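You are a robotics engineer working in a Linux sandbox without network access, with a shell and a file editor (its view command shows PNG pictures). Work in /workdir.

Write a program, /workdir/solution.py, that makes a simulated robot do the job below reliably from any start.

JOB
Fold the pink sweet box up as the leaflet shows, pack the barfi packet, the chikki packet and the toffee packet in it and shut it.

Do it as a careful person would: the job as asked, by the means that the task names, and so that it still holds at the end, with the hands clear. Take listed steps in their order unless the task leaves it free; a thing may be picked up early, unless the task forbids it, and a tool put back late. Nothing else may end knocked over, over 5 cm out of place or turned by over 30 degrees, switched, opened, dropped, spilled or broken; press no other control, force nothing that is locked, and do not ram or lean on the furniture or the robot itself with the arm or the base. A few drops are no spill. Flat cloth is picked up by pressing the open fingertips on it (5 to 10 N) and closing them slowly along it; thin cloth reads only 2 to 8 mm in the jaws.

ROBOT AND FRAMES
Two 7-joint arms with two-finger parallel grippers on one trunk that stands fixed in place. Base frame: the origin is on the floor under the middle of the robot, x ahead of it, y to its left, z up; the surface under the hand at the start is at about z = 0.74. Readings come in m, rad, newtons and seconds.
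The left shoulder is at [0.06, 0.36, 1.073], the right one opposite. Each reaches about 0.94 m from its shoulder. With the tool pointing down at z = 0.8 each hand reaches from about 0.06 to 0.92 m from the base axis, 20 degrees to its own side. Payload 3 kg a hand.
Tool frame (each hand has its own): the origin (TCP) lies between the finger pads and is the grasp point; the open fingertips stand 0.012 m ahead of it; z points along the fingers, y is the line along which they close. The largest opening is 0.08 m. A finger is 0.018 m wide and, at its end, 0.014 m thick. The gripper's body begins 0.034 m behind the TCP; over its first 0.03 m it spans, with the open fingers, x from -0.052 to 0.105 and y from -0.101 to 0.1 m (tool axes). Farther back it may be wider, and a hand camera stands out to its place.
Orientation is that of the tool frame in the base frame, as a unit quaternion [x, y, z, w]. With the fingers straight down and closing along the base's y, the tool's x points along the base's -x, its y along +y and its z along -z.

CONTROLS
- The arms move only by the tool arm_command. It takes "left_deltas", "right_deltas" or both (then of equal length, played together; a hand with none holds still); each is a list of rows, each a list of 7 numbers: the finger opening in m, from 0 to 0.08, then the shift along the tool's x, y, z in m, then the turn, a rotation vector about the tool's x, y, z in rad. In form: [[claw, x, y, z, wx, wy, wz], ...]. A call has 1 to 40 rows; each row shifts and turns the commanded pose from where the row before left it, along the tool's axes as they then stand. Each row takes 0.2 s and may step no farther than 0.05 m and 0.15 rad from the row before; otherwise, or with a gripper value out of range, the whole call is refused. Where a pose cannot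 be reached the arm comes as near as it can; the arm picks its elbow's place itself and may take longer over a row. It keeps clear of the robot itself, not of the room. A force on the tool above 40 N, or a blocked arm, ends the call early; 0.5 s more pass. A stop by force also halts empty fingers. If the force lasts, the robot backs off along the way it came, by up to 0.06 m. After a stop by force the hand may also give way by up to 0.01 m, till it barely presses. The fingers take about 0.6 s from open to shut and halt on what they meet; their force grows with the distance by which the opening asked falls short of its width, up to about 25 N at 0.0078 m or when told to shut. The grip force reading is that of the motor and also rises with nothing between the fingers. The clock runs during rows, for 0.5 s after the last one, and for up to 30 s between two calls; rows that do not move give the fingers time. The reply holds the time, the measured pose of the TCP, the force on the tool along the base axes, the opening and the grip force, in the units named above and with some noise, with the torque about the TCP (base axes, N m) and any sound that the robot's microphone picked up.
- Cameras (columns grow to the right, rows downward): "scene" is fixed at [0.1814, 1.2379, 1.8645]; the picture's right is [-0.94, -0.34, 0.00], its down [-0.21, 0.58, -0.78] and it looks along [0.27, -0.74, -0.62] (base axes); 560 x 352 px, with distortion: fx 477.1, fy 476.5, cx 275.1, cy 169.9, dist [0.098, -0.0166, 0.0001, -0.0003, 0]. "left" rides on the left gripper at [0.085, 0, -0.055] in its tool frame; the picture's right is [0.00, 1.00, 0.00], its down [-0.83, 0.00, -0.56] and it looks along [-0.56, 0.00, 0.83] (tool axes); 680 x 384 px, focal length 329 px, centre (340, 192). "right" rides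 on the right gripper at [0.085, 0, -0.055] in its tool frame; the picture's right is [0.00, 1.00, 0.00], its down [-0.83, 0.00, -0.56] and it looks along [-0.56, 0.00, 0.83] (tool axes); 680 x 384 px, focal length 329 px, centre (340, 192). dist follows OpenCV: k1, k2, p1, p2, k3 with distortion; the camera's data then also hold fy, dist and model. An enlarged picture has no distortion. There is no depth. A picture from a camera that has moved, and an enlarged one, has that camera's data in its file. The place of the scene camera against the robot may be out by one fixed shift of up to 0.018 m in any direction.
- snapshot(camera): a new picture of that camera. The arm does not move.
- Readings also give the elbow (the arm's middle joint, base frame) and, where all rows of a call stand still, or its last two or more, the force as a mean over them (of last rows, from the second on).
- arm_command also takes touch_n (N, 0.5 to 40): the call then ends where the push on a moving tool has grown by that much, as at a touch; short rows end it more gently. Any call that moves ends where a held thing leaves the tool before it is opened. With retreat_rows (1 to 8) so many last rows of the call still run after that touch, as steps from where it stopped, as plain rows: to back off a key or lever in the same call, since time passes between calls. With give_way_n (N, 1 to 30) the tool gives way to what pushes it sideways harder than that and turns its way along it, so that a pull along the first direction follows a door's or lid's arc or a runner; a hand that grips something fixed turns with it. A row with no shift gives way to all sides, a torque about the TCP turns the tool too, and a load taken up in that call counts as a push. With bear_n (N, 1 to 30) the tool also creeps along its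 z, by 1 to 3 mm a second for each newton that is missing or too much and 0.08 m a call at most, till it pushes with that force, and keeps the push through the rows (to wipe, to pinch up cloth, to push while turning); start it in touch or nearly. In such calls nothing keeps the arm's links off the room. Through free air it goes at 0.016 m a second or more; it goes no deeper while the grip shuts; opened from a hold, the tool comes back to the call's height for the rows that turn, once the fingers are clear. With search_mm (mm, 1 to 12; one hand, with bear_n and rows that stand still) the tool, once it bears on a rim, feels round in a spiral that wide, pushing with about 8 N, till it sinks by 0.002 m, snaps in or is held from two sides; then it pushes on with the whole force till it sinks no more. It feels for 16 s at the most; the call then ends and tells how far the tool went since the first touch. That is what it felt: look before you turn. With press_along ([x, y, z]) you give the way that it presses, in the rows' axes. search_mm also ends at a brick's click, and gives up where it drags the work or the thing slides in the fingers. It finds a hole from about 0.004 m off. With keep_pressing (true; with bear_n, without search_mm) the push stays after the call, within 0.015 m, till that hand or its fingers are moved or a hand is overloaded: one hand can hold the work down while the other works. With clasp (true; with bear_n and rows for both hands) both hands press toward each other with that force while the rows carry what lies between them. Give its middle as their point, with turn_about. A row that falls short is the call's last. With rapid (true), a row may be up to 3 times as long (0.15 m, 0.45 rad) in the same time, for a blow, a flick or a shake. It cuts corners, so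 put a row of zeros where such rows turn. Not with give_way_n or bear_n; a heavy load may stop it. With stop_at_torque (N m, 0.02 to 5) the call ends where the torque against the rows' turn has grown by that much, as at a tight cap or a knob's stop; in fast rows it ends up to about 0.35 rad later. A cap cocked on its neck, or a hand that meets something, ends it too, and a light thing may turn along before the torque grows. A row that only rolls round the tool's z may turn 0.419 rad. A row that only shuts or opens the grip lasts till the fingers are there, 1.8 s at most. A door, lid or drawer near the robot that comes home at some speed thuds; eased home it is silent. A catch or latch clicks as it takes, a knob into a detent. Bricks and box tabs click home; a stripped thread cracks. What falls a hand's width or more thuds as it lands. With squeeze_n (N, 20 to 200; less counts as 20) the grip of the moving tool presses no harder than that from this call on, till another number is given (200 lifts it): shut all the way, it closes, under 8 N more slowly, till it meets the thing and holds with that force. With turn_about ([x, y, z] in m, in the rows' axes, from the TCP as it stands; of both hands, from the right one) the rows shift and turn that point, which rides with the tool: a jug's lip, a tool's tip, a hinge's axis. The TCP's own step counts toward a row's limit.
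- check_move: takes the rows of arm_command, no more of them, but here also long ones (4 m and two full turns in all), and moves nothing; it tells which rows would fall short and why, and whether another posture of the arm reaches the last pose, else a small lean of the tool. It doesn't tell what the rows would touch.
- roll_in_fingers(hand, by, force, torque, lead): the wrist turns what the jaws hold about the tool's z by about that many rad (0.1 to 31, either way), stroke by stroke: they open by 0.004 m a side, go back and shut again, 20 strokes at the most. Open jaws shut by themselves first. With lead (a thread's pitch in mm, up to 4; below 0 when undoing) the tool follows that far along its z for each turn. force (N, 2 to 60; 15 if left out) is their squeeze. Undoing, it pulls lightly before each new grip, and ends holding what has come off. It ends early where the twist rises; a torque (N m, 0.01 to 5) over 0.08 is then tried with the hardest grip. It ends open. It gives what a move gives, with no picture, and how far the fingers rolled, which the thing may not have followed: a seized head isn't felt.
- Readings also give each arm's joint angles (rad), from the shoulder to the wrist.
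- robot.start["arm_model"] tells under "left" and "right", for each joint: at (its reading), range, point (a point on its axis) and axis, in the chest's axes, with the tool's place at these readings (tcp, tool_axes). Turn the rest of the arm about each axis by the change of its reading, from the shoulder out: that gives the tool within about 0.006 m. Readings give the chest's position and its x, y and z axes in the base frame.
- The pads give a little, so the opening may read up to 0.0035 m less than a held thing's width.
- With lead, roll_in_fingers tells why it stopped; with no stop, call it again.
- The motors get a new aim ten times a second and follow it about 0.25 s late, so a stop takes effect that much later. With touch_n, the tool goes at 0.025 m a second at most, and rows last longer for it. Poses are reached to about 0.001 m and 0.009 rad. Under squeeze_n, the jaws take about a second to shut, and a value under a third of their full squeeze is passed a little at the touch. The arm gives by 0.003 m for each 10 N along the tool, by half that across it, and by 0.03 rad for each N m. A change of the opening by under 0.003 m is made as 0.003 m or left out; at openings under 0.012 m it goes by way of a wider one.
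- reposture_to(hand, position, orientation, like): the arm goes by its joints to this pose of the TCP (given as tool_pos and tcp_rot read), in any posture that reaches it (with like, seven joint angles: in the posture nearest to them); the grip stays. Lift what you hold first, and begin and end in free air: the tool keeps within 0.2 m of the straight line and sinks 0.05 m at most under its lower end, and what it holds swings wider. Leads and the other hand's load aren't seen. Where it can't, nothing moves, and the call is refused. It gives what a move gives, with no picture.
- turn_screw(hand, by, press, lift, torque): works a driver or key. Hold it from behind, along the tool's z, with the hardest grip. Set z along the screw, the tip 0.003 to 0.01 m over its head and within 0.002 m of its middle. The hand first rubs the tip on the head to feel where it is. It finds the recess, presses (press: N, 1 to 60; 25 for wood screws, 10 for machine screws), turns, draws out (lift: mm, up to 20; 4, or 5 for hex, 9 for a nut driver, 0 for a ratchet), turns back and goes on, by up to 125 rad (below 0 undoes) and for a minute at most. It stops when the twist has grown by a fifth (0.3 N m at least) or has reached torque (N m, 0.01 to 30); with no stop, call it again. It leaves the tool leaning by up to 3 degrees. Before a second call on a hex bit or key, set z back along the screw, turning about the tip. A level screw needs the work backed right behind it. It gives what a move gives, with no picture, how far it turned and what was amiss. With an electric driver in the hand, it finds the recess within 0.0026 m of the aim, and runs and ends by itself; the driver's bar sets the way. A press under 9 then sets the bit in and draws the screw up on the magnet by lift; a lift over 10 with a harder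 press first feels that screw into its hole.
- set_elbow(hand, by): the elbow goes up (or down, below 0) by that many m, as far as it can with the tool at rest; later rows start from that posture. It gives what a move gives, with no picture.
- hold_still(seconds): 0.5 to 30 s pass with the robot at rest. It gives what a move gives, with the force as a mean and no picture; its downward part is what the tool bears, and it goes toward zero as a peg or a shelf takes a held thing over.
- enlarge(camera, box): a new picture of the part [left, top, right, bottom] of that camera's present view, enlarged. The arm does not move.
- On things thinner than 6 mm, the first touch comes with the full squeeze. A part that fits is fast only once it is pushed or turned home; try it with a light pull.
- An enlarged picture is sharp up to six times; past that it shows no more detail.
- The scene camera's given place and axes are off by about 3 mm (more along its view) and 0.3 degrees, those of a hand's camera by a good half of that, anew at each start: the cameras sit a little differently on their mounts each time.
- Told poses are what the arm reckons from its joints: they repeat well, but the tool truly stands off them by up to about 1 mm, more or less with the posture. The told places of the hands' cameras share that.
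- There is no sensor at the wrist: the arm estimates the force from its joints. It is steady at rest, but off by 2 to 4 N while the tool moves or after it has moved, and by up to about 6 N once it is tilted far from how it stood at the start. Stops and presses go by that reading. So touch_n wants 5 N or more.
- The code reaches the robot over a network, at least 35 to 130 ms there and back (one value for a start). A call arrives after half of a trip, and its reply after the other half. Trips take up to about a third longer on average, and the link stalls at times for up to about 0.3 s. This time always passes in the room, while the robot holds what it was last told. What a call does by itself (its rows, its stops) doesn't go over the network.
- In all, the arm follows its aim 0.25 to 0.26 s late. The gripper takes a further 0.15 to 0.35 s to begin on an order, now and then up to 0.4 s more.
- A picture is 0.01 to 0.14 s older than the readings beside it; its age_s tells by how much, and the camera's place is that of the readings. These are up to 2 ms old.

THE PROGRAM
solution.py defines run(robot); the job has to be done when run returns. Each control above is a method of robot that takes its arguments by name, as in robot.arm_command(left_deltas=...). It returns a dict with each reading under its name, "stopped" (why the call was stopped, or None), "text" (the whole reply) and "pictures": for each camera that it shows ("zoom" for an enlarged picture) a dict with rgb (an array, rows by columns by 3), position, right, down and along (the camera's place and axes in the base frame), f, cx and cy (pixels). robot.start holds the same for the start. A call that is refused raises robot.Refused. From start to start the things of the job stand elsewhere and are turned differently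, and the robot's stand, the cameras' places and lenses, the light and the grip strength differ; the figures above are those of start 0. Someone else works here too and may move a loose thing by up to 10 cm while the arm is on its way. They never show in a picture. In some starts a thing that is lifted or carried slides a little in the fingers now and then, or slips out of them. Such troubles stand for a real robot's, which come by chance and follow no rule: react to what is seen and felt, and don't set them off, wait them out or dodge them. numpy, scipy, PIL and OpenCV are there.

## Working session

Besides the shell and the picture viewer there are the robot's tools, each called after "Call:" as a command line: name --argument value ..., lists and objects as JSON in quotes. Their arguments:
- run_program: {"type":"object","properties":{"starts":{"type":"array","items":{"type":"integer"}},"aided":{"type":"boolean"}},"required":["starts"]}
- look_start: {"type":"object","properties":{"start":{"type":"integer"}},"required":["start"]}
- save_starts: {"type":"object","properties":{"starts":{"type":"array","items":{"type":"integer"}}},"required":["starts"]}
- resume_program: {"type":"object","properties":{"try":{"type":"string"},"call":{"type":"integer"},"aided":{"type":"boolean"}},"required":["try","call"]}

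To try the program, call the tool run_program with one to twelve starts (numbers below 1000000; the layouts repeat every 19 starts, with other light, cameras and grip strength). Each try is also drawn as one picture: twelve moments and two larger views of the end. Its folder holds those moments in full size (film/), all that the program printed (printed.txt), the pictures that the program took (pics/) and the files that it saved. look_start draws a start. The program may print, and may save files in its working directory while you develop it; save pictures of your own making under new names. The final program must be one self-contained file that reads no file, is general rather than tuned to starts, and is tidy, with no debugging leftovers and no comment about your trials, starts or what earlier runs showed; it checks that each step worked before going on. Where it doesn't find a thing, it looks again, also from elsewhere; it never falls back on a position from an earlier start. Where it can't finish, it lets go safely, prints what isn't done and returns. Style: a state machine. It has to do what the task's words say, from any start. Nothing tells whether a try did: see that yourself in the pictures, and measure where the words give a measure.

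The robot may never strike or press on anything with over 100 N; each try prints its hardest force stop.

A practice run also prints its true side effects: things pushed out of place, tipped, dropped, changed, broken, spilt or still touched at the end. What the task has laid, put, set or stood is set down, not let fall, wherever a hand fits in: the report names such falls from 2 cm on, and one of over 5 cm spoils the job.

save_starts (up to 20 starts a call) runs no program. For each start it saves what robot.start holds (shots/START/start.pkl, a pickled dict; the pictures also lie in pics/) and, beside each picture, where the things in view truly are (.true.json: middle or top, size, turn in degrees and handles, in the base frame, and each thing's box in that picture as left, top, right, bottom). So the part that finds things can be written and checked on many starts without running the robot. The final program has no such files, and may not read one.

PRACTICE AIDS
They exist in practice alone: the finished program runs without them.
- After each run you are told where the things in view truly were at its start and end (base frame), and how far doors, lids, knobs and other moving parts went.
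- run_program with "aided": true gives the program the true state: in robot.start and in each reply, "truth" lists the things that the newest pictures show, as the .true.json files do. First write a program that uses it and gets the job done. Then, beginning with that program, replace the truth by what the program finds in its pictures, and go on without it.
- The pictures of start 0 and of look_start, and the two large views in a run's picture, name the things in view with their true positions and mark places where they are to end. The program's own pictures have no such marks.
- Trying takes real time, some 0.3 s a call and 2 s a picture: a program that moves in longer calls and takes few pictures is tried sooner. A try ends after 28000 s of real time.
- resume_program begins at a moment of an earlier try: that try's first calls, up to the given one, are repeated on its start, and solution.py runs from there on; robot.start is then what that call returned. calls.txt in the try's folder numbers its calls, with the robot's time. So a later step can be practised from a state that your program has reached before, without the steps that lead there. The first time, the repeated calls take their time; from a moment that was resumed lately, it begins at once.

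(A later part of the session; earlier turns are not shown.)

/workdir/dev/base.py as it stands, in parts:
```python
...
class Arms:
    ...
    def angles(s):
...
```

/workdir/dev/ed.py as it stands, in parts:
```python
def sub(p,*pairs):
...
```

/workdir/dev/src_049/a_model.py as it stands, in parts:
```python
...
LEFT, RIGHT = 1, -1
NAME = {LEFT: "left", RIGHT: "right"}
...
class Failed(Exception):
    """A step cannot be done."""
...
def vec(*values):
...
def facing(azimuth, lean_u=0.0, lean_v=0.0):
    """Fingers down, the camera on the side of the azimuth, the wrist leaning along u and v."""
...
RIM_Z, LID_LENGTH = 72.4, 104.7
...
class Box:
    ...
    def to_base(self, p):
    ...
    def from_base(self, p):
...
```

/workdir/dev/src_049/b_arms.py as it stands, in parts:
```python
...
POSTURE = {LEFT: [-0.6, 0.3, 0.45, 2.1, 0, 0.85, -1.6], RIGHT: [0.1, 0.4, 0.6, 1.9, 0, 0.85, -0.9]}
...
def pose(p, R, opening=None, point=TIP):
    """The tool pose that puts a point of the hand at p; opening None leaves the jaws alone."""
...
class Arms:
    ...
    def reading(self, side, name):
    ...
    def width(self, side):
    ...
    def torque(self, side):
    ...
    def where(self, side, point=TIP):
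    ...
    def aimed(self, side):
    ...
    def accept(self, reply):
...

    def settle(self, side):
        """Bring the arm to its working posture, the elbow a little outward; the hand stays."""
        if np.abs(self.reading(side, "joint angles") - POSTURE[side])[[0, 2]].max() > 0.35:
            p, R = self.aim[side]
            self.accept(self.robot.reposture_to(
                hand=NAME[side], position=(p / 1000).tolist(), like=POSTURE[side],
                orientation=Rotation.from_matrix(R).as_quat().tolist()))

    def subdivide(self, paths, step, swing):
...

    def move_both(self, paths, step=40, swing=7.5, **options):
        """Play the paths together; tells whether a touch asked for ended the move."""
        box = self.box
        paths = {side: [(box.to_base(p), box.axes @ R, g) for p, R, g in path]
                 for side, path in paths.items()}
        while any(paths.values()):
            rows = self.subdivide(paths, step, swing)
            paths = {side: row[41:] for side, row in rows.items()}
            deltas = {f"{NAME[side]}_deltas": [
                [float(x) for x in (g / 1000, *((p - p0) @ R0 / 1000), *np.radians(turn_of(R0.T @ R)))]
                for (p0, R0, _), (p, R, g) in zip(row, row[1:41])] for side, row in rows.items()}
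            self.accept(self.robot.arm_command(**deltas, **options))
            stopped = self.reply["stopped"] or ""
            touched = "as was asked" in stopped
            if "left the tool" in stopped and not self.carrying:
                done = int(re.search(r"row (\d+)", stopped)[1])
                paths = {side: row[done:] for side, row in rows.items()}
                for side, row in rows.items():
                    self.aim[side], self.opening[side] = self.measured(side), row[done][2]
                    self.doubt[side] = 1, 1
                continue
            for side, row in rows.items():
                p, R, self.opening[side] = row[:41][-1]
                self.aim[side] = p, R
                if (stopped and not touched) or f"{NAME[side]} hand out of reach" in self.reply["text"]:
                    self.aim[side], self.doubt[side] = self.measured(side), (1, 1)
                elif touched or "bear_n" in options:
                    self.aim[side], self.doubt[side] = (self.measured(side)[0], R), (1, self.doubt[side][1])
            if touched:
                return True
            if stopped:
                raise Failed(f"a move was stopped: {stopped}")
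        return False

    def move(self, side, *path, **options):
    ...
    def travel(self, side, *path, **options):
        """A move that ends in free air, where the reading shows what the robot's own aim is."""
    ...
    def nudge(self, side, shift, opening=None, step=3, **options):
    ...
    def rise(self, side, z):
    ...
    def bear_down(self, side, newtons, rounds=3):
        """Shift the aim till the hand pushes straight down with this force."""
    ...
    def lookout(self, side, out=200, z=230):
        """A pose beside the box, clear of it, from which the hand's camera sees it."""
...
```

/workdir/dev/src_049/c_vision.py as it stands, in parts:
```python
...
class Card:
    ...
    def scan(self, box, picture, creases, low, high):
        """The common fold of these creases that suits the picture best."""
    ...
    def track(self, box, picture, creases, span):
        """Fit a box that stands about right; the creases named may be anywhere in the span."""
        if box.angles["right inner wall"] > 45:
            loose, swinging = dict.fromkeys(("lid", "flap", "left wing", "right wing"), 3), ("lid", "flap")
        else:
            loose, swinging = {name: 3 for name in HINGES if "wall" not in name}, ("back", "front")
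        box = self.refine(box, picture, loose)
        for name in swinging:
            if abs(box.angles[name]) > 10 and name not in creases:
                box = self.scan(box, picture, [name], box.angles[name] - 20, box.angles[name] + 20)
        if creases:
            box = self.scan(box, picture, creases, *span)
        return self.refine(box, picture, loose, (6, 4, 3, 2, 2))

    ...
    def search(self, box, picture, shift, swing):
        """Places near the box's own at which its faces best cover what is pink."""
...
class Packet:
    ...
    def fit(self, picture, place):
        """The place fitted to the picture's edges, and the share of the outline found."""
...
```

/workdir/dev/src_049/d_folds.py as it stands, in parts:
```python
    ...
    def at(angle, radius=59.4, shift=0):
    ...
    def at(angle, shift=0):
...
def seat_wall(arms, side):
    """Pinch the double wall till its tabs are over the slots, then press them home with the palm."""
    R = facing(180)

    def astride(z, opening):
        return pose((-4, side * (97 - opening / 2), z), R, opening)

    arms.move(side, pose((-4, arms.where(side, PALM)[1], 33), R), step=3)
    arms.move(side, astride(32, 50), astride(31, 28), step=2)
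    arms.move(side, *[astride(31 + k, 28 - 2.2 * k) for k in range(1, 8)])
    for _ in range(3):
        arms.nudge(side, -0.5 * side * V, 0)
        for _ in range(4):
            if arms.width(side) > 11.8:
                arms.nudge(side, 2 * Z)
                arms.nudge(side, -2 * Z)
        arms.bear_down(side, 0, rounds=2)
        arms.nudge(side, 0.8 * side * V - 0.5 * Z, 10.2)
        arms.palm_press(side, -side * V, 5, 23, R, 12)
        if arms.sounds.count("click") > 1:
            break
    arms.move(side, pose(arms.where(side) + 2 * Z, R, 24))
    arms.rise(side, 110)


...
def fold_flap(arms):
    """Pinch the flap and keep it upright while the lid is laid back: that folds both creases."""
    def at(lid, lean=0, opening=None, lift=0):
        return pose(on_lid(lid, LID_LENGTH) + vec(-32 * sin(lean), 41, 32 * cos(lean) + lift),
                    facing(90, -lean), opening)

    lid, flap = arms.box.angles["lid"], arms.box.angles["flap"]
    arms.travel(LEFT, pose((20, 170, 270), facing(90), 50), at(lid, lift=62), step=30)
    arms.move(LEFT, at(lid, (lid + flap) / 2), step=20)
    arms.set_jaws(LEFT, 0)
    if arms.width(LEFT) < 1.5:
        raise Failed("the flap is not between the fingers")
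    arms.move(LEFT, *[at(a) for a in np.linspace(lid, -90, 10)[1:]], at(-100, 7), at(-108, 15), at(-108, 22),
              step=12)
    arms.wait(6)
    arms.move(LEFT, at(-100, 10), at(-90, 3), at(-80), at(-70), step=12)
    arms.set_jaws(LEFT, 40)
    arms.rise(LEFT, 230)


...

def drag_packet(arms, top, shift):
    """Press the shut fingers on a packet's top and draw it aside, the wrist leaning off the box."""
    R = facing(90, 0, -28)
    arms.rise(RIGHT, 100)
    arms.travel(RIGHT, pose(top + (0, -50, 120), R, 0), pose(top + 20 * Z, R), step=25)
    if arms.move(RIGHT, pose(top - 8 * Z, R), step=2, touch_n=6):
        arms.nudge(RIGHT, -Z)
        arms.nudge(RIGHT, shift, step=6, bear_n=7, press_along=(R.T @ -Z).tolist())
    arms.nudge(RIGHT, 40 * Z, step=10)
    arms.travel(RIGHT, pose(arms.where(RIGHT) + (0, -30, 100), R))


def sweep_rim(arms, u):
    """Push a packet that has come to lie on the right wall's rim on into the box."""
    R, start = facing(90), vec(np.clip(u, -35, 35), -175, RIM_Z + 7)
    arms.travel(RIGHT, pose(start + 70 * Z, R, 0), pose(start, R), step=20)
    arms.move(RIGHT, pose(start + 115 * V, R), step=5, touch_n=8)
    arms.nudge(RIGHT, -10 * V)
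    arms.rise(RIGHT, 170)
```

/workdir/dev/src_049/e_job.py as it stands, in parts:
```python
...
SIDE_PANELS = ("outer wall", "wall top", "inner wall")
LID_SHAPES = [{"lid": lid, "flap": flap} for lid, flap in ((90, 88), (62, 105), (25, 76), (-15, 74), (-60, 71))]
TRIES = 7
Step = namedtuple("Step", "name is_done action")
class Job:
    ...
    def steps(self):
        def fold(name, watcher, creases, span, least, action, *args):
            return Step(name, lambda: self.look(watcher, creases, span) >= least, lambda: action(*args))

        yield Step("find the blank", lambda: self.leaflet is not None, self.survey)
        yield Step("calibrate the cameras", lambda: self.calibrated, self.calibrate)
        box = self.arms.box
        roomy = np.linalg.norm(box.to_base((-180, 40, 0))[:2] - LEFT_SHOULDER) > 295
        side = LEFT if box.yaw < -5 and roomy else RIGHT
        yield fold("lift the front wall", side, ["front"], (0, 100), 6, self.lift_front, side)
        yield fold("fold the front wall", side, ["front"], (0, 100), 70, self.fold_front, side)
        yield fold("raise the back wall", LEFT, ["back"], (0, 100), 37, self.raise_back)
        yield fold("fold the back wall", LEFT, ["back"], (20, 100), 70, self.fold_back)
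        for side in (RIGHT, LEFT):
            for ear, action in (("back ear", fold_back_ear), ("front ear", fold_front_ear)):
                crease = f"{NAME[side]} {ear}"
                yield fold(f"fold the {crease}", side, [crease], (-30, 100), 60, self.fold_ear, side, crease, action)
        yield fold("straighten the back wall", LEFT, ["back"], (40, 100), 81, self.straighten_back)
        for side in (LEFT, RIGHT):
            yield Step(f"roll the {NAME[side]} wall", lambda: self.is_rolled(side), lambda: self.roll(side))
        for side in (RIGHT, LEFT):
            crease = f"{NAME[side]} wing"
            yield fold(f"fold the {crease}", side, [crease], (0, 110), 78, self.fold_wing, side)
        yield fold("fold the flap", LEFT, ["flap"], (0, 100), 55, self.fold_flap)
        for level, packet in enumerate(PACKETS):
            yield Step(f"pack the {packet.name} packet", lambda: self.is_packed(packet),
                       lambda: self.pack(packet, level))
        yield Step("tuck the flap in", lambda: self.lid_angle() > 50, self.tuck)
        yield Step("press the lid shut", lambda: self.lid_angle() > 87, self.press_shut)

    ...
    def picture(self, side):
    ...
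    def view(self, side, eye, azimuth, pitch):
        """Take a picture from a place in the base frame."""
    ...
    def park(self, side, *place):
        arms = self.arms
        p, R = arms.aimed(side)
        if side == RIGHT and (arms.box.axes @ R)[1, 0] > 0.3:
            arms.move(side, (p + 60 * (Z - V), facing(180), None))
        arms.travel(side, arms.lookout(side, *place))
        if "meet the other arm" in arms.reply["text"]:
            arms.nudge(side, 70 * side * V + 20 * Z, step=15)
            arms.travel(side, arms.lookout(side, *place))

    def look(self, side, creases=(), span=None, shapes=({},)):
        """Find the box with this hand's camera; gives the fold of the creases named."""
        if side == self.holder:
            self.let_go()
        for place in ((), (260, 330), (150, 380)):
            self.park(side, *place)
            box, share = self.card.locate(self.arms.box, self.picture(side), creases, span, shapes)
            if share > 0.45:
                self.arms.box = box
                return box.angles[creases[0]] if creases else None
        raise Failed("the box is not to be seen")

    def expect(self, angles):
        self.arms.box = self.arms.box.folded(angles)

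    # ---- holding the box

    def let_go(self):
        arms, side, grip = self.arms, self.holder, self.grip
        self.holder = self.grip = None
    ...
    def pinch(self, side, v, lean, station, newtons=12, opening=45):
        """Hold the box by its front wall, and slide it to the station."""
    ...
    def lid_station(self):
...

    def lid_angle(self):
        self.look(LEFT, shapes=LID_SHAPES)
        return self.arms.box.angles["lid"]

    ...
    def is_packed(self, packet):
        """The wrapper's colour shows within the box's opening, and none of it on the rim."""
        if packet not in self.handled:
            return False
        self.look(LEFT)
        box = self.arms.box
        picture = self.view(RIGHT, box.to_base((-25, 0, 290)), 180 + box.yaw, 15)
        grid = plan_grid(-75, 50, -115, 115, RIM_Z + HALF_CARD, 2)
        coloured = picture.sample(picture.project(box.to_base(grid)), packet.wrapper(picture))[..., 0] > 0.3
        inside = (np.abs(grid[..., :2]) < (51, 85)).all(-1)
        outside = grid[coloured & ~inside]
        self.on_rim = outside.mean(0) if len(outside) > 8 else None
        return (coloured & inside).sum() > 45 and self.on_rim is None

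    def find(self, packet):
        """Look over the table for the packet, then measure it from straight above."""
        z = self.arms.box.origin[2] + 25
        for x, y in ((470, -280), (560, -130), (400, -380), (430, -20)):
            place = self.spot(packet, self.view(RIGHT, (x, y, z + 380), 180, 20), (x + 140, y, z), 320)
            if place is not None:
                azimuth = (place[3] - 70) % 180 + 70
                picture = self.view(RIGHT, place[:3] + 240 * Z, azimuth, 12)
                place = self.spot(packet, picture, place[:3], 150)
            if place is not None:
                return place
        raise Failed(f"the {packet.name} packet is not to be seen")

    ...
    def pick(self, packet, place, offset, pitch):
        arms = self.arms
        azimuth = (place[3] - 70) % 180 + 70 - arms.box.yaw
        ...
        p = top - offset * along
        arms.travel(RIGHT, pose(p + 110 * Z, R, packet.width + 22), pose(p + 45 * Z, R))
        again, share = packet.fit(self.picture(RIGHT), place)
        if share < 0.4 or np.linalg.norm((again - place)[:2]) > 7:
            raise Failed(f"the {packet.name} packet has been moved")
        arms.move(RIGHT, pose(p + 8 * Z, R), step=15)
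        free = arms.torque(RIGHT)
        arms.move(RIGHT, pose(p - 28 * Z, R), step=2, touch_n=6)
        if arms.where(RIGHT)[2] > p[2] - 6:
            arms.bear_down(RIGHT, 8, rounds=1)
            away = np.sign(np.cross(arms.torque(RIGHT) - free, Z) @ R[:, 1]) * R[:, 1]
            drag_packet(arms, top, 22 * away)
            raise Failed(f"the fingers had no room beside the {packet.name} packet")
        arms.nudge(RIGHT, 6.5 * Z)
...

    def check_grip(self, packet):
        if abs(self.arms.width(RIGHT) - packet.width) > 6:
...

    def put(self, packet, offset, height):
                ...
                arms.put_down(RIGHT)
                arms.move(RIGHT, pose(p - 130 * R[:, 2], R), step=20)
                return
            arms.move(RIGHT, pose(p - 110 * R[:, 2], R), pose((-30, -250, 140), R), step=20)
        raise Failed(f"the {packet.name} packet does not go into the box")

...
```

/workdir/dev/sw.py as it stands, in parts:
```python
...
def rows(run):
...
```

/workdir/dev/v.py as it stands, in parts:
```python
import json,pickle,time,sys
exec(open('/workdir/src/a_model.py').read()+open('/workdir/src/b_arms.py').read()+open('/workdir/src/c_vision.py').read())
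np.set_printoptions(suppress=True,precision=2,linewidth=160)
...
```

```bash
cd /workdir && cat > /tmp/e1.py <<'P'
exec(open('/workdir/dev/ed.py').read())
sub('c_vision.py',
('''            loose, swinging = dict.fromkeys(("lid", "flap", "left wing", "right wing"), 3), ("lid", "flap")''',
 '''            loose, swinging = dict.fromkeys(("lid", "flap", "left wing", "right wing"), 3), ("lid",)'''),
('''            if abs(box.angles[name]) > 10 and name not in creases:
                box = self.scan(box, picture, [name], box.angles[name] - 20, box.angles[name] + 20)
''','''            angle = box.angles[name]
            if abs(angle) > 10 and name not in creases:
                box = self.scan(box, picture, [name], min(angle, 92) - 20, min(angle + 20, 92))
'''))
sub('b_arms.py',
('''    def settle(self, side):
        """Bring the arm to its working posture, the elbow a little outward; the hand stays."""
        if np.abs(self.reading(side, "joint angles") - POSTURE[side])[[0, 2]].max() > 0.35:
            p, R = self.aim[side]
            self.accept(self.robot.reposture_to(
                hand=NAME[side], position=(p / 1000).tolist(), like=POSTURE[side],
                orientation=Rotation.from_matrix(R).as_quat().tolist()))
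''','''    def reposture(self, side, p, R):
        """Go by the joints to this pose, in the working posture with the elbow a little outward."""
        p, R = self.box.to_base(p), self.box.axes @ R
        self.accept(self.robot.reposture_to(
            hand=NAME[side], position=(p / 1000).tolist(), like=POSTURE[side],
            orientation=Rotation.from_matrix(R).as_quat().tolist()))
        self.aim[side] = p, R

    def settle(self, side):
        if np.abs(self.reading(side, "joint angles") - POSTURE[side])[[0, 2]].max() > 0.35:
            self.reposture(side, *self.aimed(side))
'''),
('''    def move_both(self, paths, step=40, swing=7.5, **options):
        """Play the paths together; tells whether a touch asked for ended the move."""
        box = self.box
        paths = {side: [(box.to_base(p), box.axes @ R, g) for p, R, g in path]
                 for side, path in paths.items()}
        while any(paths.values()):
''','''    def play(self, paths, step=40, swing=7.5, back_off=True, **options):
        """Play base-frame paths together; tells whether a touch asked for ended the move."""
        while any(paths.values()):
'''),
('''            touched = "as was asked" in stopped
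            if "left the tool" in stopped and not self.carrying:
                done = int(re.search(r"row (\\d+)", stopped)[1])
                paths''','''            touched = "as was asked" in stopped
            done = int(next(iter(re.findall(r"row (\\d+)", stopped)), 1))
            if "left the tool" in stopped and not self.carrying:
                paths'''),
('''            if stopped:
                raise Failed(f"a move was stopped: {stopped}")
        return False
''','''            if "blocked" in stopped and back_off:
                self.play({side: [(p, R, None) for p, R, _ in row[:done][-5:][::-1]]
                           for side, row in rows.items()}, step, swing, False)
            if stopped:
                raise Failed(f"a move was stopped: {stopped}")
        return False

    def move_both(self, paths, **options):
        return self.play({side: [(self.box.to_base(p), self.box.axes @ R, g) for p, R, g in path]
                          for side, path in paths.items()}, **options)
'''))
sub('d_folds.py',
('''    for _ in range(3):
        arms.nudge(side, -0.5 * side * V, 0)
        for _ in range(4):
            if arms.width(side) > 11.8:
                arms.nudge(side, 2 * Z)
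                arms.nudge(side, -2 * Z)
        arms.bear_down(side, 0, rounds=2)
        arms.nudge(side, 0.8 * side * V - 0.5 * Z, 10.2)
''','''    for opening in (10.2, 0, 10.2, 0):
        arms.nudge(side, -0.5 * side * V, 0)
        for _ in range(10):
            if arms.width(side) > 11.8:
                arms.nudge(side, 3 * Z)
                arms.nudge(side, np.clip(30 - arms.where(side)[2], -6, -2) * Z)
        arms.bear_down(side, 0, rounds=2)
        arms.nudge(side, 0.8 * side * V - 0.5 * Z, opening)
'''),
('''    lid, flap = arms.box.angles["lid"], arms.box.angles["flap"]
    arms.travel(LEFT, pose((20, 170, 270), facing(90), 50), at(lid, lift=62), step=30)
    arms.move(LEFT, at(lid, (lid + flap) / 2), step=20)
''','''    lid = arms.box.angles["lid"]
    arms.travel(LEFT, pose((20, 170, 270), facing(90), 50), at(lid, lift=62), step=30)
    arms.move(LEFT, at(lid), step=20)
'''),
('''    """Press the shut fingers on a packet's top and draw it aside, the wrist leaning off the box."""
    R = facing(90, 0, -28)
    arms.rise(RIGHT, 100)
    arms.travel(RIGHT, pose(top + (0, -50, 120), R, 0), pose(top + 20 * Z, R), step=25)
    if arms.move(RIGHT, pose(top - 8 * Z, R), step=2, touch_n=6):
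        arms.nudge(RIGHT, -Z)
        arms.nudge(RIGHT, shift, step=6, bear_n=7, press_along=(R.T @ -Z).tolist())
    arms.nudge(RIGHT, 40 * Z, step=10)
    arms.travel(RIGHT, pose(arms.where(RIGHT) + (0, -30, 100), R))
''','''    """Press the shut fingers on a packet's top and draw it aside."""
    arms.travel(RIGHT, pose(top + 45 * Z, R, 0), pose(top + 15 * Z, R), step=8)
    if arms.move(RIGHT, pose(top - 8 * Z, R), step=2, touch_n=6):
        arms.nudge(RIGHT, -Z)
        arms.nudge(RIGHT, shift, step=6, bear_n=7)
    arms.rise(RIGHT, 120)
'''),
('def drag_packet(arms, top, shift):','def drag_packet(arms, top, R, shift):'),
('''    R, start = facing(90), vec(np.clip(u, -35, 35), -175, RIM_Z + 7)
    arms.travel(RIGHT, pose(start + 70 * Z, R, 0), pose(start, R), step=20)
''','''    R, start = facing(180), vec(np.clip(u, -35, 0), -175, RIM_Z + 7)
    arms.travel(RIGHT, pose(start + 120 * Z, R, 0), pose(start, R), step=20)
'''))
sub('e_job.py',
('''LID_SHAPES =''','''OPEN_SHAPES = [{"lid": lid, "flap": -1.1 * lid} for lid in (-65, -30, 0)]
LID_SHAPES ='''),
('''        yield fold("fold the flap", LEFT, ["flap"], (0, 100), 55, self.fold_flap)
''','''        yield Step("fold the flap", lambda: self.lid_angle(OPEN_SHAPES) < -52, self.fold_flap)
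'''),
('''self.lid_angle() > 50''','''self.lid_angle(LID_SHAPES) > 50'''),
('''self.lid_angle() > 87''','''self.lid_angle(LID_SHAPES) > 87'''),
('''    def lid_angle(self):
        self.look(LEFT, shapes=LID_SHAPES)
''','''    def lid_angle(self, shapes):
        self.look(LEFT, shapes=shapes)
'''),
('''            arms.travel(side, arms.lookout(side, *place))

    def look''','''            arms.travel(side, arms.lookout(side, *place))
        elif "at its end" in arms.reply["text"]:
            arms.reposture(side, *arms.lookout(side, *place)[:2])

    def look'''),
('''        """The wrapper's colour shows within the box's opening, and none of it on the rim."""''',
 '''        """The wrapper's colour shows within the box's opening, and none of it over the rim."""'''),
('''        picture = self.view(RIGHT, box.to_base((-25, 0, 290)), 180 + box.yaw, 15)
''','''        picture = self.view(LEFT, box.to_base((-25, 0, 290)), 180 + box.yaw, 15)
        self.park(LEFT)
'''),
('''        outside = grid[coloured & ~inside]
        self.on_rim = outside.mean(0) if len(outside) > 8 else None
''','''        outside = grid[coloured & ~inside]
        self.on_rim = outside.mean(0) if len(outside) > 8 and (coloured & inside).sum() > 8 else None
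'''),
('''            if place is not None:
                return place
        raise Failed(f"the {packet.name} packet is not to be seen")
''','''            if place is not None:
                return place
        return None
'''),
('''        self.let_go()
        self.park(RIGHT)
        self.handled.add(packet)
        if self.on_rim is not None:
            sweep_rim(arms, self.on_rim[0])
            return
        self.park(LEFT, 260, 230)
        place = self.find(packet)
        top = arms.box.from_base(place[:3])
        if abs(top[0]) < 170 and -215 < top[1] < 0:
            drag_packet(arms, top, (-245 - top[1]) * V)
            return
        offset, pitch = (42, 15) if level == 0 else (0, 0)
        self.pick(packet, place, offset, pitch)
        self.put(packet, offset, (41, 36, 43)[level])
''','''        self.let_go()
        self.handled.add(packet)
        if self.on_rim is not None:
            sweep_rim(arms, self.on_rim[0])
            return
        self.park(LEFT, 260, 230)
        place = self.find(packet)
        if place is None or (np.abs(arms.box.from_base(place[:3]))[:2] < (170, 205)).all():
            self.park(RIGHT)
            self.pinch(LEFT, 62, 18, (min(self.lid_station()[0], 530), 245), newtons=0)
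            raise Failed(f"the {packet.name} packet does not lie in the open")
        offset, pitch = (42, 15) if level == 0 else (0, 0)
        self.pick(packet, place, offset, pitch)
        self.put(packet, offset, (41, 36, 43)[level])
'''),
('''        again, share = packet.fit(self.picture(RIGHT), place)
        if share < 0.4 or np.linalg.norm((again - place)[:2]) > 7:
            raise Failed(f"the {packet.name} packet has been moved")
        arms.move(RIGHT, pose(p + 8 * Z, R), step=15)
        free = arms.torque(RIGHT)
        arms.move(RIGHT, pose(p - 28 * Z, R), step=2, touch_n=6)
''','''        self.check_place(packet, place)
        arms.move(RIGHT, pose(p + 8 * Z, R), step=15)
        free = arms.torque(RIGHT)
        arms.move(RIGHT, pose(p - 18 * Z, R), step=2, touch_n=6)
'''),
('''            drag_packet(arms, top, 22 * away)
''','''            arms.move(RIGHT, pose(p + 45 * Z, R), step=15)
            self.check_place(packet, place)
            drag_packet(arms, top, facing(azimuth), 22 * away)
'''),
('''    def check_grip(self, packet):''','''    def check_place(self, packet, place):
        again, share = packet.fit(self.picture(RIGHT), place)
        if share < 0.4 or np.linalg.norm((again - place)[:2]) > 7:
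            raise Failed(f"the {packet.name} packet has been moved")

    def check_grip(self, packet):'''),
('''                arms.move(RIGHT, pose(p - 130 * R[:, 2], R), step=20)
''','''                arms.move(RIGHT, pose(p - 130 * R[:, 2], R), step=20)
                arms.move(RIGHT, pose((-30, -250, 220), facing(150)))
'''))
P
python3 /tmp/e1.py && python3 dev/mk.py && grep -n "p - 18\|p - 28" src/*.py; sed -n '/== pack the barfi/,/== pack the chikki/p' runs/049_start23/moves.txt | sed -E 's/ (B|F|L|T|l[a-z]+|r[a-z]+)=[-0-9.]+//g' | cut -c1-100
```

```text
src/e_job.py:374:        arms.move(RIGHT, pose(p - 18 * Z, R), step=2, touch_n=6)
== pack the barfi packet
#407 681.1 r[-54.3 -29.3  44.5] F[-0.7  1.9  1.8] g3.1  true[ 0.  -3.7] -0.3 | le[ 125.1  352.2 1393
#408 682.3 r[-54.8 -30.2  42.4] F[-0.9  0.8 -0.1] g29.9  true[-0.2 -3.7] -0.3 | le[ 125.1  352.2 139
#409 684.3 r[-54.9 -30.9 180.4] F[-0.9  1.9 -0.2] g29.9  true[-0.1 -3.6] -0.3 | le[ 125.1  352.2 139
#410 685.7 r[ -49.7 -179.9  208.9] F[-0.6  1.9 -1.7] g29.9  true[-0.1 -3.6] -0.3 | le[ 124.9  353.1 
#411 687.3 r[   7.7 -200.8  229.1] F[-0.1  0.3 -0.6] g79.9  true[-0.1 -3.6] -0.3 | le[ 124.9  353.1 
#412 688.1 r[   7.6 -200.7  229.2] F[-0.1  0.3 -0.6] g79.9  true[-0.1 -3.6] -0.3 | le[ 124.9  353.1 
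#413 689.9 l[ 13.9 258.7 229.9] F[-0.3  1.3  0. ] g79.9  true[-0.1 -3.6] -0.3 | le[ 130.   367.  139
#414 693.3 r[  -1.6 -451.2  319.1] F[-1.   0.4  0.7] g79.9  true[-0.2 -3.7] -0.3 | le[ 130.   367.  
#416 695.8 r[ 126.9 -547.2  166. ] F[-0.1  0.3  1.7] g79.9  true[-0.2 -3.7] -0.3 | le[ 130.   367.  
#418 697.5 r[ 112.7 -549.    65.1] F[-1.7  0.6 -0.8] g76.2  true[-0.2 -3.7] -0.3 | le[ 130.   367.  
#420 698.8 r[ 113.4 -549.3   28.6] F[-1.1  0.6  0.9] g76.2 M[ -2.2 -13.   -1. ]  true[-0.2 -3.7] -0.
#421 701.7 r[ 113.  -549.1   13.3] F[-0.8  1.4  0.3] g76.2 M[-10.1  -8.8   2. ] touch true[-0.2 -3.7
#422 702.9 r[ 112.8 -549.2   19.7] F[-1.1  0.9 -0.9] g76.2 M[-6.  -1.9 -7. ]  true[-0.2 -3.7] -0.3 |
#423 706.1 r[ 112.8 -549.2   19.7] F[-0.8  0.9 -1. ] g52.7 M[-4.1 -5.9 -8. ]  true[-0.2 -3.7] -0.3 |
#424 707.5 r[ 112.8 -549.1   84.6] F[-0.3  1.  -0.1] g52.7  true[-0.2 -3.7] -0.3 | le[ 130.   367.  
#425 711.1 r[ -30.  -250.    90.3] F[-1.2  0.3 -1.1] g52.7  true[-0.1 -3.7] -0.3 | le[ 130.   367.  
#426 712.9 l[ 12.9 200.5 229.7] F[-0.1  0.  -0.9] g79.9  true[-0.1 -3.6] -0.3 | le[ 123.1  352.1 139
#428 715.4 r[ -6.2 -42.3 140.4] F[-0.4  0.1 -1.2] g52.7  true[ 0.6 -2.2] -0.1 | le[ 123.9  352.1 139
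#429 716.8 r[ -1.7 -42.3  95.4] F[0.6 1.1 0.3] g52.7  true[ 0.6 -2.2] -0.1 | le[ 123.9  352.1 1392.9
#430 720.2 r[  4.2 -42.4  41. ] F[-0.4  0.  -0.5] g52.7  true[ 0.6 -2.2] -0.1 | le[ 123.9  352.1 139
#431 721.5 r[  4.4 -42.3  41.2] F[-0.3  0.1  0.3] g58.8  true[-1.6 -2.7] -0.5 | le[ 123.9  352.1 139
#433 724.6 r[-10.9 -42.6 170.2] F[ 1.3  0.3 -0.2] g58.8  true[-1.6 -2.7] -0.5 | le[ 124.   353.  139
#434 725.4 l[ 12.4 200.1 230.2] F[-0.8  1.7  0.8] g79.9  true[-1.6 -2.7] -0.5 | le[ 122.9  351.  139
#436 729.0 r[ 32.9  -0.2 199.5] F[-0.9  0.3  1.1] g79.6  true[ 0.3 -2.6] 0.0 | le[ 122.9  351.  1393
== pack the chikki packet
```

```bash
cd /workdir && python3 dev/mk.py "resume=049_start20:toffee,049_start27:chikki,049_start19:toffee"
```

```text
049_start20 call 498 pack the toffee packet
049_start27 call 461 pack the chikki packet
049_start19 call 474 pack the toffee packet
```

Call:
resume_program --try "049_start20" --call 498 --aided true

```text
start 20: the program ran to its end; ended at 925 s after 78 calls; force stops 0; side effects: none; picture: runs/050_start20/film.png
truly, at the start (base frame, m): pink sweet box middle [0.513, 0.113, 0.741], turned -117.0 degrees; barfi packet middle [0.475, -0.241, 0.758], turned -129.0 degrees; pink sweet box inside top [0.517, 0.112, 0.743], turned -117.0 degrees; chikki packet middle [0.541, -0.295, 0.758], turned -129.0 degrees; toffee packet middle [0.607, -0.348, 0.758], turned -129.0 degrees; sweets board middle [0.541, -0.295, 0.745], turned -129.0 degrees; pink sweet box back wall middle [0.593, 0.073, 0.741], turned to -0.0 degrees (shut 90.0, open 0.0); pink sweet box left back ear middle [0.643, 0.175, 0.741], turned to 0.0 degrees (shut 90.0, open 0.0); pink sweet box left outer wall middle [0.572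, 0.228, 0.741], turned to -0.0 degrees (shut 90.0, open 0.0); pink sweet box left wall top middle [0.589, 0.263, 0.741], turned to 0.0 degrees (shut 90.0, open 0.0); pink sweet box lid middle [0.671, 0.033, 0.741], turned to -0.0 degrees (shut 90.0, open 0.0); pink sweet box left lid wing middle [0.72, 0.13, 0.741], turned to 0.0 degrees (shut 90.0, open 0.0); pink sweet box front wall middle [0.434, 0.154, 0.741], turned to 0.0 degrees (shut 90.0, open 0.0); pink sweet box left front ear middle [0.486, 0.255, 0.741], turned to -0.0 degrees (shut 90.0, open 0.0); pink sweet box right back ear middle [0.54, -0.028, 0.741], turned to 0.0 degrees (shut 90.0, open 0.0); pink sweet box left inner wall middle [0.606, 0.297, 0.741], turned to 0.0 degrees (shut 90.0, open 0.0)
truly, at the end (base frame, m): pink sweet box right wall top middle [0.546, 0.074, 0.813], turned to 88.7 degrees (shut 90.0, open 0.0); pink sweet box left wall top middle [0.537, 0.254, 0.813], turned to 90.0 degrees (shut 90.0, open 0.0); pink sweet box right lid wing middle [0.547, 0.083, 0.785], turned to 91.1 degrees (shut 90.0, open 0.0); pink sweet box left lid wing middle [0.539, 0.246, 0.785], turned to 90.5 degrees (shut 90.0, open 0.0); pink sweet box right outer wall middle [0.546, 0.071, 0.777], turned to 89.6 degrees (shut 90.0, open 0.0); pink sweet box left outer wall middle [0.537, 0.257, 0.777], turned to 89.6 degrees (shut 90.0, open 0.0); pink sweet box right inner wall middle [0.546, 0.078, 0.778], turned to 90.7 degrees (shut 90.0, open 0.0); pink sweet box left inner wall middle [0.537, 0.25, 0.778], turned to 89.4 degrees (shut 90.0, open 0.0); pink sweet box lid middle [0.542, 0.164, 0.811], turned to 90.2 degrees (shut 90.0, open 0.0); pink sweet box back wall middle [0.595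, 0.167, 0.777], turned to 91.0 degrees (shut 90.0, open 0.0); pink sweet box tuck flap middle [0.49, 0.161, 0.778], turned to 89.5 degrees (shut 90.0, open 0.0); pink sweet box front wall middle [0.487, 0.161, 0.777], turned to 89.3 degrees (shut 90.0, open 0.0); sweets board middle [0.541, -0.295, 0.745], turned -129.0 degrees; sweet box leaflet middle [0.895, 0.166, 0.873], turned -78.0 degrees
truly, parts that move: pink sweet box back wall turns from 90 (shut) to 0 (open) degrees: -0 at the start, -0 to 148 on the way, 91 at the end; pink sweet box left back ear turns from 90 (shut) to 0 (open) degrees: 0 at the start, -27.8 to 148.4 on the way, 89.5 at the end; pink sweet box left outer wall turns from 90 (shut) to 0 (open) degrees: -0 at the start, -0 to 90.4 on the way, 89.6 at the end; pink sweet box left wall top turns from 90 (shut) to 0 (open) degrees: 0 at the start, 0 to 99.2 on the way, 90 at the end; pink sweet box lid turns from 90 (shut) to 0 (open) degrees: -0 at the start, -106.3 to 90.2 on the way, 90.2 at the end; pink sweet box left lid wing turns from 90 (shut) to 0 (open) degrees: 0 at the start, -1.3 to 153.9 on the way, 90.5 at the end; pink sweet box front wall turns from 90 (shut) to 0 (open) degrees: 0 at the start, 0 to 141 on the way, 89.3 at the end; pink sweet box left front ear turns from 90 (shut) to 0 (open) degrees: -0 at the start, -9.5 to 147.2 on the way, 89.5 at the end
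The box is packed and shut.
```

Call:
resume_program --try "049_start27" --call 461 --aided true

```text
start 27: the program ran to its end; ended at 1158 s after 249 calls; force stops 0; side effects: none; picture: runs/051_start27/film.png
truly, at the start (base frame, m): pink sweet box middle [0.537, -0.013, 0.741], turned -97.0 degrees; barfi packet middle [0.653, -0.377, 0.758], turned -83.0 degrees; pink sweet box inside top [0.541, -0.014, 0.743], turned -97.0 degrees; chikki packet middle [0.738, -0.366, 0.758], turned -83.0 degrees; toffee packet middle [0.822, -0.355, 0.758], turned -83.0 degrees; pink sweet box front wall middle [0.448, -0.003, 0.741], turned to -0.0 degrees (shut 90.0, open 0.0); pink sweet box left front ear middle [0.463, 0.11, 0.741], turned to -0.0 degrees (shut 90.0, open 0.0); pink sweet box right inner wall middle [0.513, -0.218, 0.741], turned to 0.0 degrees (shut 90.0, open 0.0); pink sweet box right wall top middle [0.517, -0.18, 0.741], turned to 0.0 degrees (shut 90.0, open 0.0); pink sweet box left outer wall middle [0.552, 0.115, 0.741], turned to -0.0 degrees (shut 90.0, open 0.0); pink sweet box right front ear middle [0.436, -0.116, 0.741], turned to -0.0 degrees (shut 90.0, open 0.0); pink sweet box left wall top middle [0.556, 0.154, 0.741], turned to 0.0 degrees (shut 90.0, open 0.0); pink sweet box right outer wall middle [0.522, -0.141, 0.741], turned to -0.0 degrees (shut 90.0, open 0.0); pink sweet box left inner wall middle [0.561, 0.191, 0.741], turned to 0.0 degrees (shut 90.0, open 0.0); pink sweet box back wall middle [0.626, -0.024, 0.741], turned to -0.0 degrees (shut 90.0, open 0.0); pink sweet box left back ear middle [0.638, 0.09, 0.741], turned to 0.0 degrees (shut 90.0, open 0.0)
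truly, at the end (base frame, m): pink sweet box middle [0.528, 0.246, 0.741], turned -90.0 degrees; barfi packet middle [0.538, 0.242, 0.751], turned -91.0 degrees; pink sweet box inside top [0.532, 0.246, 0.743], turned -90.0 degrees; chikki packet middle [0.55, -0.009, 0.748], turned -89.0 degrees; toffee packet middle [0.822, -0.355, 0.758], turned -83.0 degrees; pink sweet box right lid wing middle [0.618, 0.165, 0.859], turned to 90.1 degrees (shut 90.0, open 0.0); pink sweet box left lid wing middle [0.618, 0.328, 0.859], turned to 90.2 degrees (shut 90.0, open 0.0); pink sweet box right wall top middle [0.529, 0.156, 0.813], turned to 89.6 degrees (shut 90.0, open 0.0); pink sweet box left wall top middle [0.528, 0.336, 0.813], turned to 89.8 degrees (shut 90.0, open 0.0); pink sweet box right outer wall middle [0.529, 0.153, 0.777], turned to 89.6 degrees (shut 90.0, open 0.0); pink sweet box left outer wall middle [0.528, 0.34, 0.777], turned to 89.6 degrees (shut 90.0, open 0.0); pink sweet box right inner wall middle [0.529, 0.16, 0.778], turned to 89.8 degrees (shut 90.0, open 0.0); pink sweet box left inner wall middle [0.528, 0.333, 0.778], turned to 89.6 degrees (shut 90.0, open 0.0); pink sweet box left back ear middle [0.558, 0.336, 0.776], turned to 89.5 degrees (shut 90.0, open 0.0); pink sweet box right front ear middle [0.499, 0.156, 0.776], turned to 89.5 degrees (shut 90.0, open 0.0); pink sweet box left front ear middle [0.498, 0.336, 0.776], turned to 89.5 degrees (shut 90.0, open 0.0)
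truly, parts that move: pink sweet box front wall turns from 90 (shut) to 0 (open) degrees: -0 at the start, -0 to 140.9 on the way, 89.8 at the end; pink sweet box left front ear turns from 90 (shut) to 0 (open) degrees: -0 at the start, -9.1 to 147.9 on the way, 89.5 at the end; pink sweet box right inner wall turns from 90 (shut) to 0 (open) degrees: 0 at the start, 0 to 102.7 on the way, 89.8 at the end; pink sweet box right wall top turns from 90 (shut) to 0 (open) degrees: 0 at the start, -0.3 to 99.3 on the way, 89.6 at the end; pink sweet box left outer wall turns from 90 (shut) to 0 (open) degrees: -0 at the start, -0 to 90.4 on the way, 89.6 at the end; pink sweet box right front ear turns from 90 (shut) to 0 (open) degrees: -0 at the start, -9.1 to 147.3 on the way, 89.5 at the end; pink sweet box left wall top turns from 90 (shut) to 0 (open) degrees: 0 at the start, 0 to 99 on the way, 89.8 at the end; pink sweet box right outer wall turns from 90 (shut) to 0 (open) degrees: -0 at the start, -0.2 to 90.4 on the way, 89.6 at the end
pack the chikki packet: a move was stopped: stopped in row 5 (right hand): the held thing left the tool; the commanded pose is now the measured one
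pack the chikki packet: the chikki packet does not lie in the open
pack the chikki packet: the chikki packet does not lie in the open
pack the chikki packet: the chikki packet does not lie in the open
pack the chikki packet: the chikki packet does not lie in the open
pack the chikki packet: the chikki packet does not lie in the open
pack the chikki packet: the chikki packet does not lie in the open
Not done: pack the chikki packet and what follows.
```

Call:
resume_program --try "049_start19" --call 474 --aided true

```text
start 19: the program ran to its end; ended at 925 s after 102 calls; force stops 0; side effects: none; picture: runs/052_start19/film.png
truly, at the start (base frame, m): pink sweet box middle [0.569, 0.142, 0.741], turned -101.0 degrees; barfi packet middle [0.665, -0.184, 0.758], turned 156.0 degrees; pink sweet box inside top [0.573, 0.141, 0.743], turned -101.0 degrees; chikki packet middle [0.631, -0.262, 0.758], turned 156.0 degrees; toffee packet middle [0.596, -0.34, 0.758], turned 156.0 degrees; pink sweet box front wall middle [0.481, 0.158, 0.741], turned to 0.0 degrees (shut 90.0, open 0.0); pink sweet box left front ear middle [0.504, 0.27, 0.741], turned to -0.0 degrees (shut 90.0, open 0.0); pink sweet box left outer wall middle [0.593, 0.269, 0.741], turned to -0.0 degrees (shut 90.0, open 0.0); pink sweet box back wall middle [0.657, 0.125, 0.741], turned to -0.0 degrees (shut 90.0, open 0.0); sweets board middle [0.631, -0.262, 0.745], turned 156.0 degrees; pink sweet box left wall top middle [0.6, 0.307, 0.741], turned to 0.0 degrees (shut 90.0, open 0.0); pink sweet box left back ear middle [0.677, 0.238, 0.741], turned to 0.0 degrees (shut 90.0, open 0.0); pink sweet box right front ear middle [0.461, 0.046, 0.741], turned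 to -0.0 degrees (shut 90.0, open 0.0); pink sweet box left inner wall middle [0.607, 0.345, 0.741], turned to 0.0 degrees (shut 90.0, open 0.0); pink sweet box right outer wall middle [0.545, 0.015, 0.741], turned to -0.0 degrees (shut 90.0, open 0.0); pink sweet box right back ear middle [0.635, 0.014, 0.741], turned to 0.0 degrees (shut 90.0, open 0.0)
truly, at the end (base frame, m): pink sweet box left wall top middle [0.542, 0.252, 0.813], turned to 89.2 degrees (shut 90.0, open 0.0); pink sweet box right wall top middle [0.557, 0.072, 0.813], turned to 89.5 degrees (shut 90.0, open 0.0); pink sweet box left lid wing middle [0.544, 0.243, 0.785], turned to 90.7 degrees (shut 90.0, open 0.0); pink sweet box right lid wing middle [0.557, 0.08, 0.785], turned to 90.3 degrees (shut 90.0, open 0.0); pink sweet box left outer wall middle [0.542, 0.255, 0.777], turned to 89.6 degrees (shut 90.0, open 0.0); pink sweet box right outer wall middle [0.557, 0.068, 0.777], turned to 89.6 degrees (shut 90.0, open 0.0); pink sweet box left inner wall middle [0.542, 0.248, 0.778], turned to 90.2 degrees (shut 90.0, open 0.0); pink sweet box right inner wall middle [0.556, 0.076, 0.778], turned to 89.9 degrees (shut 90.0, open 0.0); pink sweet box lid middle [0.549, 0.162, 0.811], turned to 90.2 degrees (shut 90.0, open 0.0); pink sweet box back wall middle [0.602, 0.166, 0.777], turned to 91.0 degrees (shut 90.0, open 0.0); pink sweet box tuck flap middle [0.498, 0.157, 0.778], turned to 89.5 degrees (shut 90.0, open 0.0); pink sweet box front wall middle [0.495, 0.157, 0.777], turned to 89.3 degrees (shut 90.0, open 0.0); sweets board middle [0.631, -0.262, 0.745], turned 156.0 degrees
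truly, parts that move: pink sweet box front wall turns from 90 (shut) to 0 (open) degrees: 0 at the start, 0 to 141.2 on the way, 89.3 at the end; pink sweet box left front ear turns from 90 (shut) to 0 (open) degrees: -0 at the start, -9.7 to 147.2 on the way, 89.5 at the end; pink sweet box left outer wall turns from 90 (shut) to 0 (open) degrees: -0 at the start, -0 to 90.4 on the way, 89.6 at the end; pink sweet box back wall turns from 90 (shut) to 0 (open) degrees: -0 at the start, -0 to 148.2 on the way, 91 at the end; pink sweet box left wall top turns from 90 (shut) to 0 (open) degrees: 0 at the start, 0 to 99 on the way, 89.2 at the end; pink sweet box left back ear turns from 90 (shut) to 0 (open) degrees: 0 at the start, -27.8 to 147.9 on the way, 89.5 at the end; pink sweet box right front ear turns from 90 (shut) to 0 (open) degrees: -0 at the start, -9.7 to 148.4 on the way, 89.5 at the end; pink sweet box left inner wall turns from 90 (shut) to 0 (open) degrees: 0 at the start, 0 to 109.4 on the way, 90.2 at the end
pack the toffee packet: the toffee packet has been moved
The box is packed and shut.
```

```bash
cd /workdir; cat runs/050_start20/log.txt | cut -c1-190; echo; head -42 runs/051_start27/log.txt | cut -c1-190; echo; cat runs/052_start19/log.txt | cut -c1-190
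```

```text
== pack the toffee packet #498 t=780
  fit#501 toffee 1.00 [ 608.6 -349.8  762.7   51.2] (array([ 1.6, -1.8, -3.3]), np.float64(0.2), 0)
  fit#503 toffee 1.00 [ 608.  -347.4  763.6   51.3] (array([ 1. ,  0.6, -2.4]), np.float64(0.3), 0)
  fit#505 toffee 1.00 [ 608.8 -346.6  764.1   51.1] (array([ 1.8,  1.4, -1.9]), np.float64(0.1), 0)
  look#513l 0.88 at [551.7 166.5] -0.5 true[-0.3 -0.5] 0.2 B=89 L=-63 
  look#522l 0.86 at [551.8 166.9] -0.5 true[-0.4 -0.9] 0.2 B=89 L=-63 rw=94/92 
== tuck the flap in #525 t=825
  look#527l 0.86 at [551.9 166.7] -0.5 true[-0.4 -0.7] 0.2 B=89 L=-63 rw=94/92 
  look#534l 0.83 at [552.  166.6] -0.4 true[-0.7 -0.6] 0.2 B=89 L=-63 rw=94/92 
  look#540l 0.83 at [550.6 166.6] -0.6 true[ 0.3 -0.6] 0.2 B=89 L=-63 
   >> #550 stopped in row 1 (left hand): the held thing left the tool; the commanded pose is now the measured one
   >> #551 stopped in row 6 (left hand): the held thing left the tool; the commanded pose is now the measured one
  look#555l 0.80 at [544.  163.5] 2.7 true[-0.4 -0.1] 0.1 B=89 L=21/17 7.0s
  look#565l 0.70 at [541.5 164.8] 2.2 true[ 0.5 -0.8] 0.7 B=89 L=63/59 
== press the lid shut #565 t=899
  look#567l 0.72 at [540.8 164.5] 2.1 true[ 1.1 -0.5] 0.8 B=89 L=62/59 
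  look#574l 0.89 at [541.8 164.2] 2.7 true[-0.3 -0.2] 0.1 B=89 L=91 
== end #574 t=922
!! The box is packed and shut.

== pack the chikki packet #461 t=770
  fit#464 chikki 1.00 [ 739.8 -366.7  761.3   97.4] (array([ 1.8, -0.7, -4.7]), np.float64(0.4), 0)
  fit#466 chikki 0.71 [ 737.1 -366.3  763.1   97.6] (array([-0.9, -0.3, -2.9]), np.float64(0.6), 0)
  fit#468 chikki 1.00 [ 737.3 -369.2  763.    97.5] (array([-0.7, -3.2, -3. ]), np.float64(0.5), 0)
  look#476l 0.83 at [557.6 164.8] 0.9 true[0.7 0.2] -0.1 B=89 L=-63 rw=94/90 
   >> #477 heard: thud
   >> #477 stopped in row 5 (right hand): the held thing left the tool; the commanded pose is now the measured one
!! pack the chikki packet: a move was stopped: stopped in row 5 (right hand): the held thing left the tool; the commanded pose is now the measured one
  look#485l 0.83 at [557.6 165.3] 0.9 true[ 0.7 -0.3] -0.1 B=89 L=-63 rw=94/90 
  fit#491 chikki 0.88 [547.5 -18.8 763.5  91.1] (array([-2.5, -9.8,  7.5]), np.float64(0.1), 0)
  fit#493 chikki 0.34 [549.1  -9.5 753.9  90.6] (array([-0.9, -0.5, -2.1]), np.float64(-0.4), 0)
  fit#495 chikki 0.39 [ 653.  -318.1  753.8    7.2] (array([ 103. , -309.1,   -2.2]), np.float64(-83.8), 0)
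  fit#497 chikki 0.21 [578.  -57.5 768.3 180.3] (array([ 28. , -48.5,  12.3]), np.float64(89.3), 0)
  fit#499 chikki 0.83 [547.5  -9.3 758.4  93.3] (array([-2.5, -0.3,  2.4]), np.float64(2.3), 0)
  fit#501 chikki 0.38 [548.9  -9.8 753.5  91.1] (array([-1.1, -0.8, -2.5]), np.float64(0.1), 0)
  look#507r 0.83 at [557.1 163.8] 1.2 true[1.1 1.2] -0.3 B=89 L=-65 
  look#515r 0.91 at [528.2 246.7] 0.4 true[0.8 0.3] -0.3 B=89 L=-64 
!! pack the chikki packet: the chikki packet does not lie in the open
  look#525l 0.86 at [528.1 247.1] -0.2 true[ 0.3 -0.1] -0.2 B=89 L=-62 rw=93/90 
  fit#531 chikki 0.92 [547.5 -19.1 763.7  91.1] (array([ -2.5, -10.1,   7.7]), np.float64(0.1), 0)
  fit#533 chikki 0.33 [549.   -9.8 754.5  91.2] (array([-1. , -0.8, -1.5]), np.float64(0.2), 0)
  fit#535 chikki 0.41 [ 653.8 -320.2  749.4    7.4] (array([ 103.8, -311.2,   -6.6]), np.float64(-83.6), 0)
  fit#537 chikki 0.21 [578.  -57.1 768.1 181.4] (array([ 28. , -48.1,  12.1]), np.float64(-89.6), 0)
  fit#539 chikki 0.74 [544.3  -8.2 768.7  93.1] (array([-5.7,  0.8, 12.7]), np.float64(2.1), 0)
  fit#541 chikki 0.38 [549.  -10.  754.   91.1] (array([-1., -1., -2.]), np.float64(0.1), 0)
  look#547r 0.81 at [527.5 246. ] -0.0 true[0.9 1.1] -0.2 B=89 L=-62 
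  look#551r 0.84 at [524.9 246.6] 0.0 true[0.9 0.4] -0.2 B=89 L=-62 lw=93/90 
!! pack the chikki packet: the chikki packet does not lie in the open
  look#560l 0.84 at [525.1 246.6] -0.0 true[0.9 0.1] 0.0 B=89 L=-62 
  fit#566 chikki 0.92 [547.7 -18.9 763.6  91.1] (array([-2.3, -9.9,  7.6]), np.float64(0.1), 0)
  fit#568 chikki 0.28 [548.9  -9.2 757.1  91.2] (array([-1.1, -0.2,  1.1]), np.float64(0.2), 0)
  fit#570 chikki 0.41 [ 653.2 -319.3  751.6    7.3] (array([ 103.2, -310.3,   -4.4]), np.float64(-83.7), 0)
  fit#572 chikki 0.28 [577.5 -54.5 769.  180. ] (array([ 27.5, -45.5,  13. ]), np.float64(89.0), 0)
  fit#574 chikki 0.76 [545.1  -8.1 766.3  93.1] (array([-4.9,  0.9, 10.3]), np.float64(2.1), 0)
  fit#576 chikki 0.38 [549.2  -9.8 754.2  91. ] (array([-0.8, -0.8, -1.8]), np.float64(0.0), 0)
  look#582r 0.79 at [524.7 245.5] 0.3 true[1.4 1.4] -0.3 B=89 L=-62 lw=93/90 
  look#586r 0.81 at [521.3 245.5] 0.3 true[0.7 0.6] -0.4 B=89 L=-62 lw=93/90 
!! pack the chikki packet: the chikki packet does not lie in the open
  look#595l 0.83 at [521.8 246.4] 0.4 true[ 0.7 -0.2] -0.1 B=89 L=-62 
  fit#601 chikki 0.92 [547.2 -19.8 764.7  91.2] (array([ -2.8, -10.8,   8.7]), np.float64(0.2), 0)
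  fit#603 chikki 0.28 [549.   -9.  758.1  91.2] (array([-1. , -0. ,  2.1]), np.float64(0.2), 0)
  fit#605 chikki 0.40 [ 653.5 -319.5  750.6    7.4] (array([ 103.5, -310.5,   -5.4]), np.float64(-83.6), 0)

== pack the toffee packet #474 t=752
  fit#477 toffee 1.00 [ 597.8 -340.3  763.   156.2] (array([ 1.8, -0.3, -3. ]), np.float64(0.2), 0)
  fit#479 toffee 1.00 [ 596.4 -340.1  762.4  156.3] (array([ 0.4, -0.1, -3.6]), np.float64(0.3), 0)
  fit#481 toffee 1.00 [ 598.3 -340.3  764.1  156.2] (array([ 2.3, -0.3, -1.9]), np.float64(0.2), 0)
  fit#486 toffee 0.12 [ 598.4 -336.2  763.5  153. ] (array([-24.6, -40.2,  -2.5]), np.float64(-3.0), 0)
!! pack the toffee packet: the toffee packet has been moved
  look#494l 0.85 at [557.6 164.2] 0.6 true[ 0.4 -0.2] 0.0 B=89 L=-63 
  fit#500 toffee 1.00 [ 625.3 -295.8  763.4  155.7] (array([ 2.3,  0.2, -2.6]), np.float64(-0.3), 0)
  fit#502 toffee 1.00 [ 623.6 -296.   762.8  155.6] (array([ 0.6,  0. , -3.2]), np.float64(-0.4), 0)
  fit#504 toffee 1.00 [ 625.1 -296.8  764.6  155.5] (array([ 2.1, -0.8, -1.4]), np.float64(-0.5), 0)
  look#512l 0.87 at [557.3 164. ] 0.6 true[ 0.7 -0. ] 0.0 B=89 L=-64 
  look#521l 0.87 at [557.3 164.2] 0.6 true[ 0.7 -0.2] -0.0 B=89 L=-64 
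== tuck the flap in #524 t=825
  look#526l 0.87 at [557.4 164. ] 0.6 true[ 0.6 -0. ] 0.0 B=89 L=-63 
  look#533l 0.85 at [557.5 163.9] 0.7 true[0.3 0. ] 0.1 B=89 L=-63 
  look#540l 0.85 at [556.9 163.9] 0.6 true[0.4 0.1] -0.1 B=89 L=-64 
   >> #550 stopped in row 5 (left hand): the held thing left the tool; the commanded pose is now the measured one
  look#554l 0.79 at [551.8 161. ] 4.3 true[-0.7  0.2] 0.0 B=89 L=22/17 T=74/76 
   >> #561 stopped in row 3 (left hand): the held thing left the tool; the commanded pose is now the measured one
  look#565l 0.71 at [547.9 161.2] 4.2 true[1.9 0.2] 0.8 B=89 L=62 
== press the lid shut #565 t=894
  look#567l 0.70 at [547.7 160.7] 3.5 true[2.2 0.7] 1.4 B=89 L=63 6.3s
  look#574l 0.82 at [549.4 161.8] 4.7 true[-0.2 -0.1] -0.1 B=89 L=91 
== end #574 t=922
!! The box is packed and shut.
```

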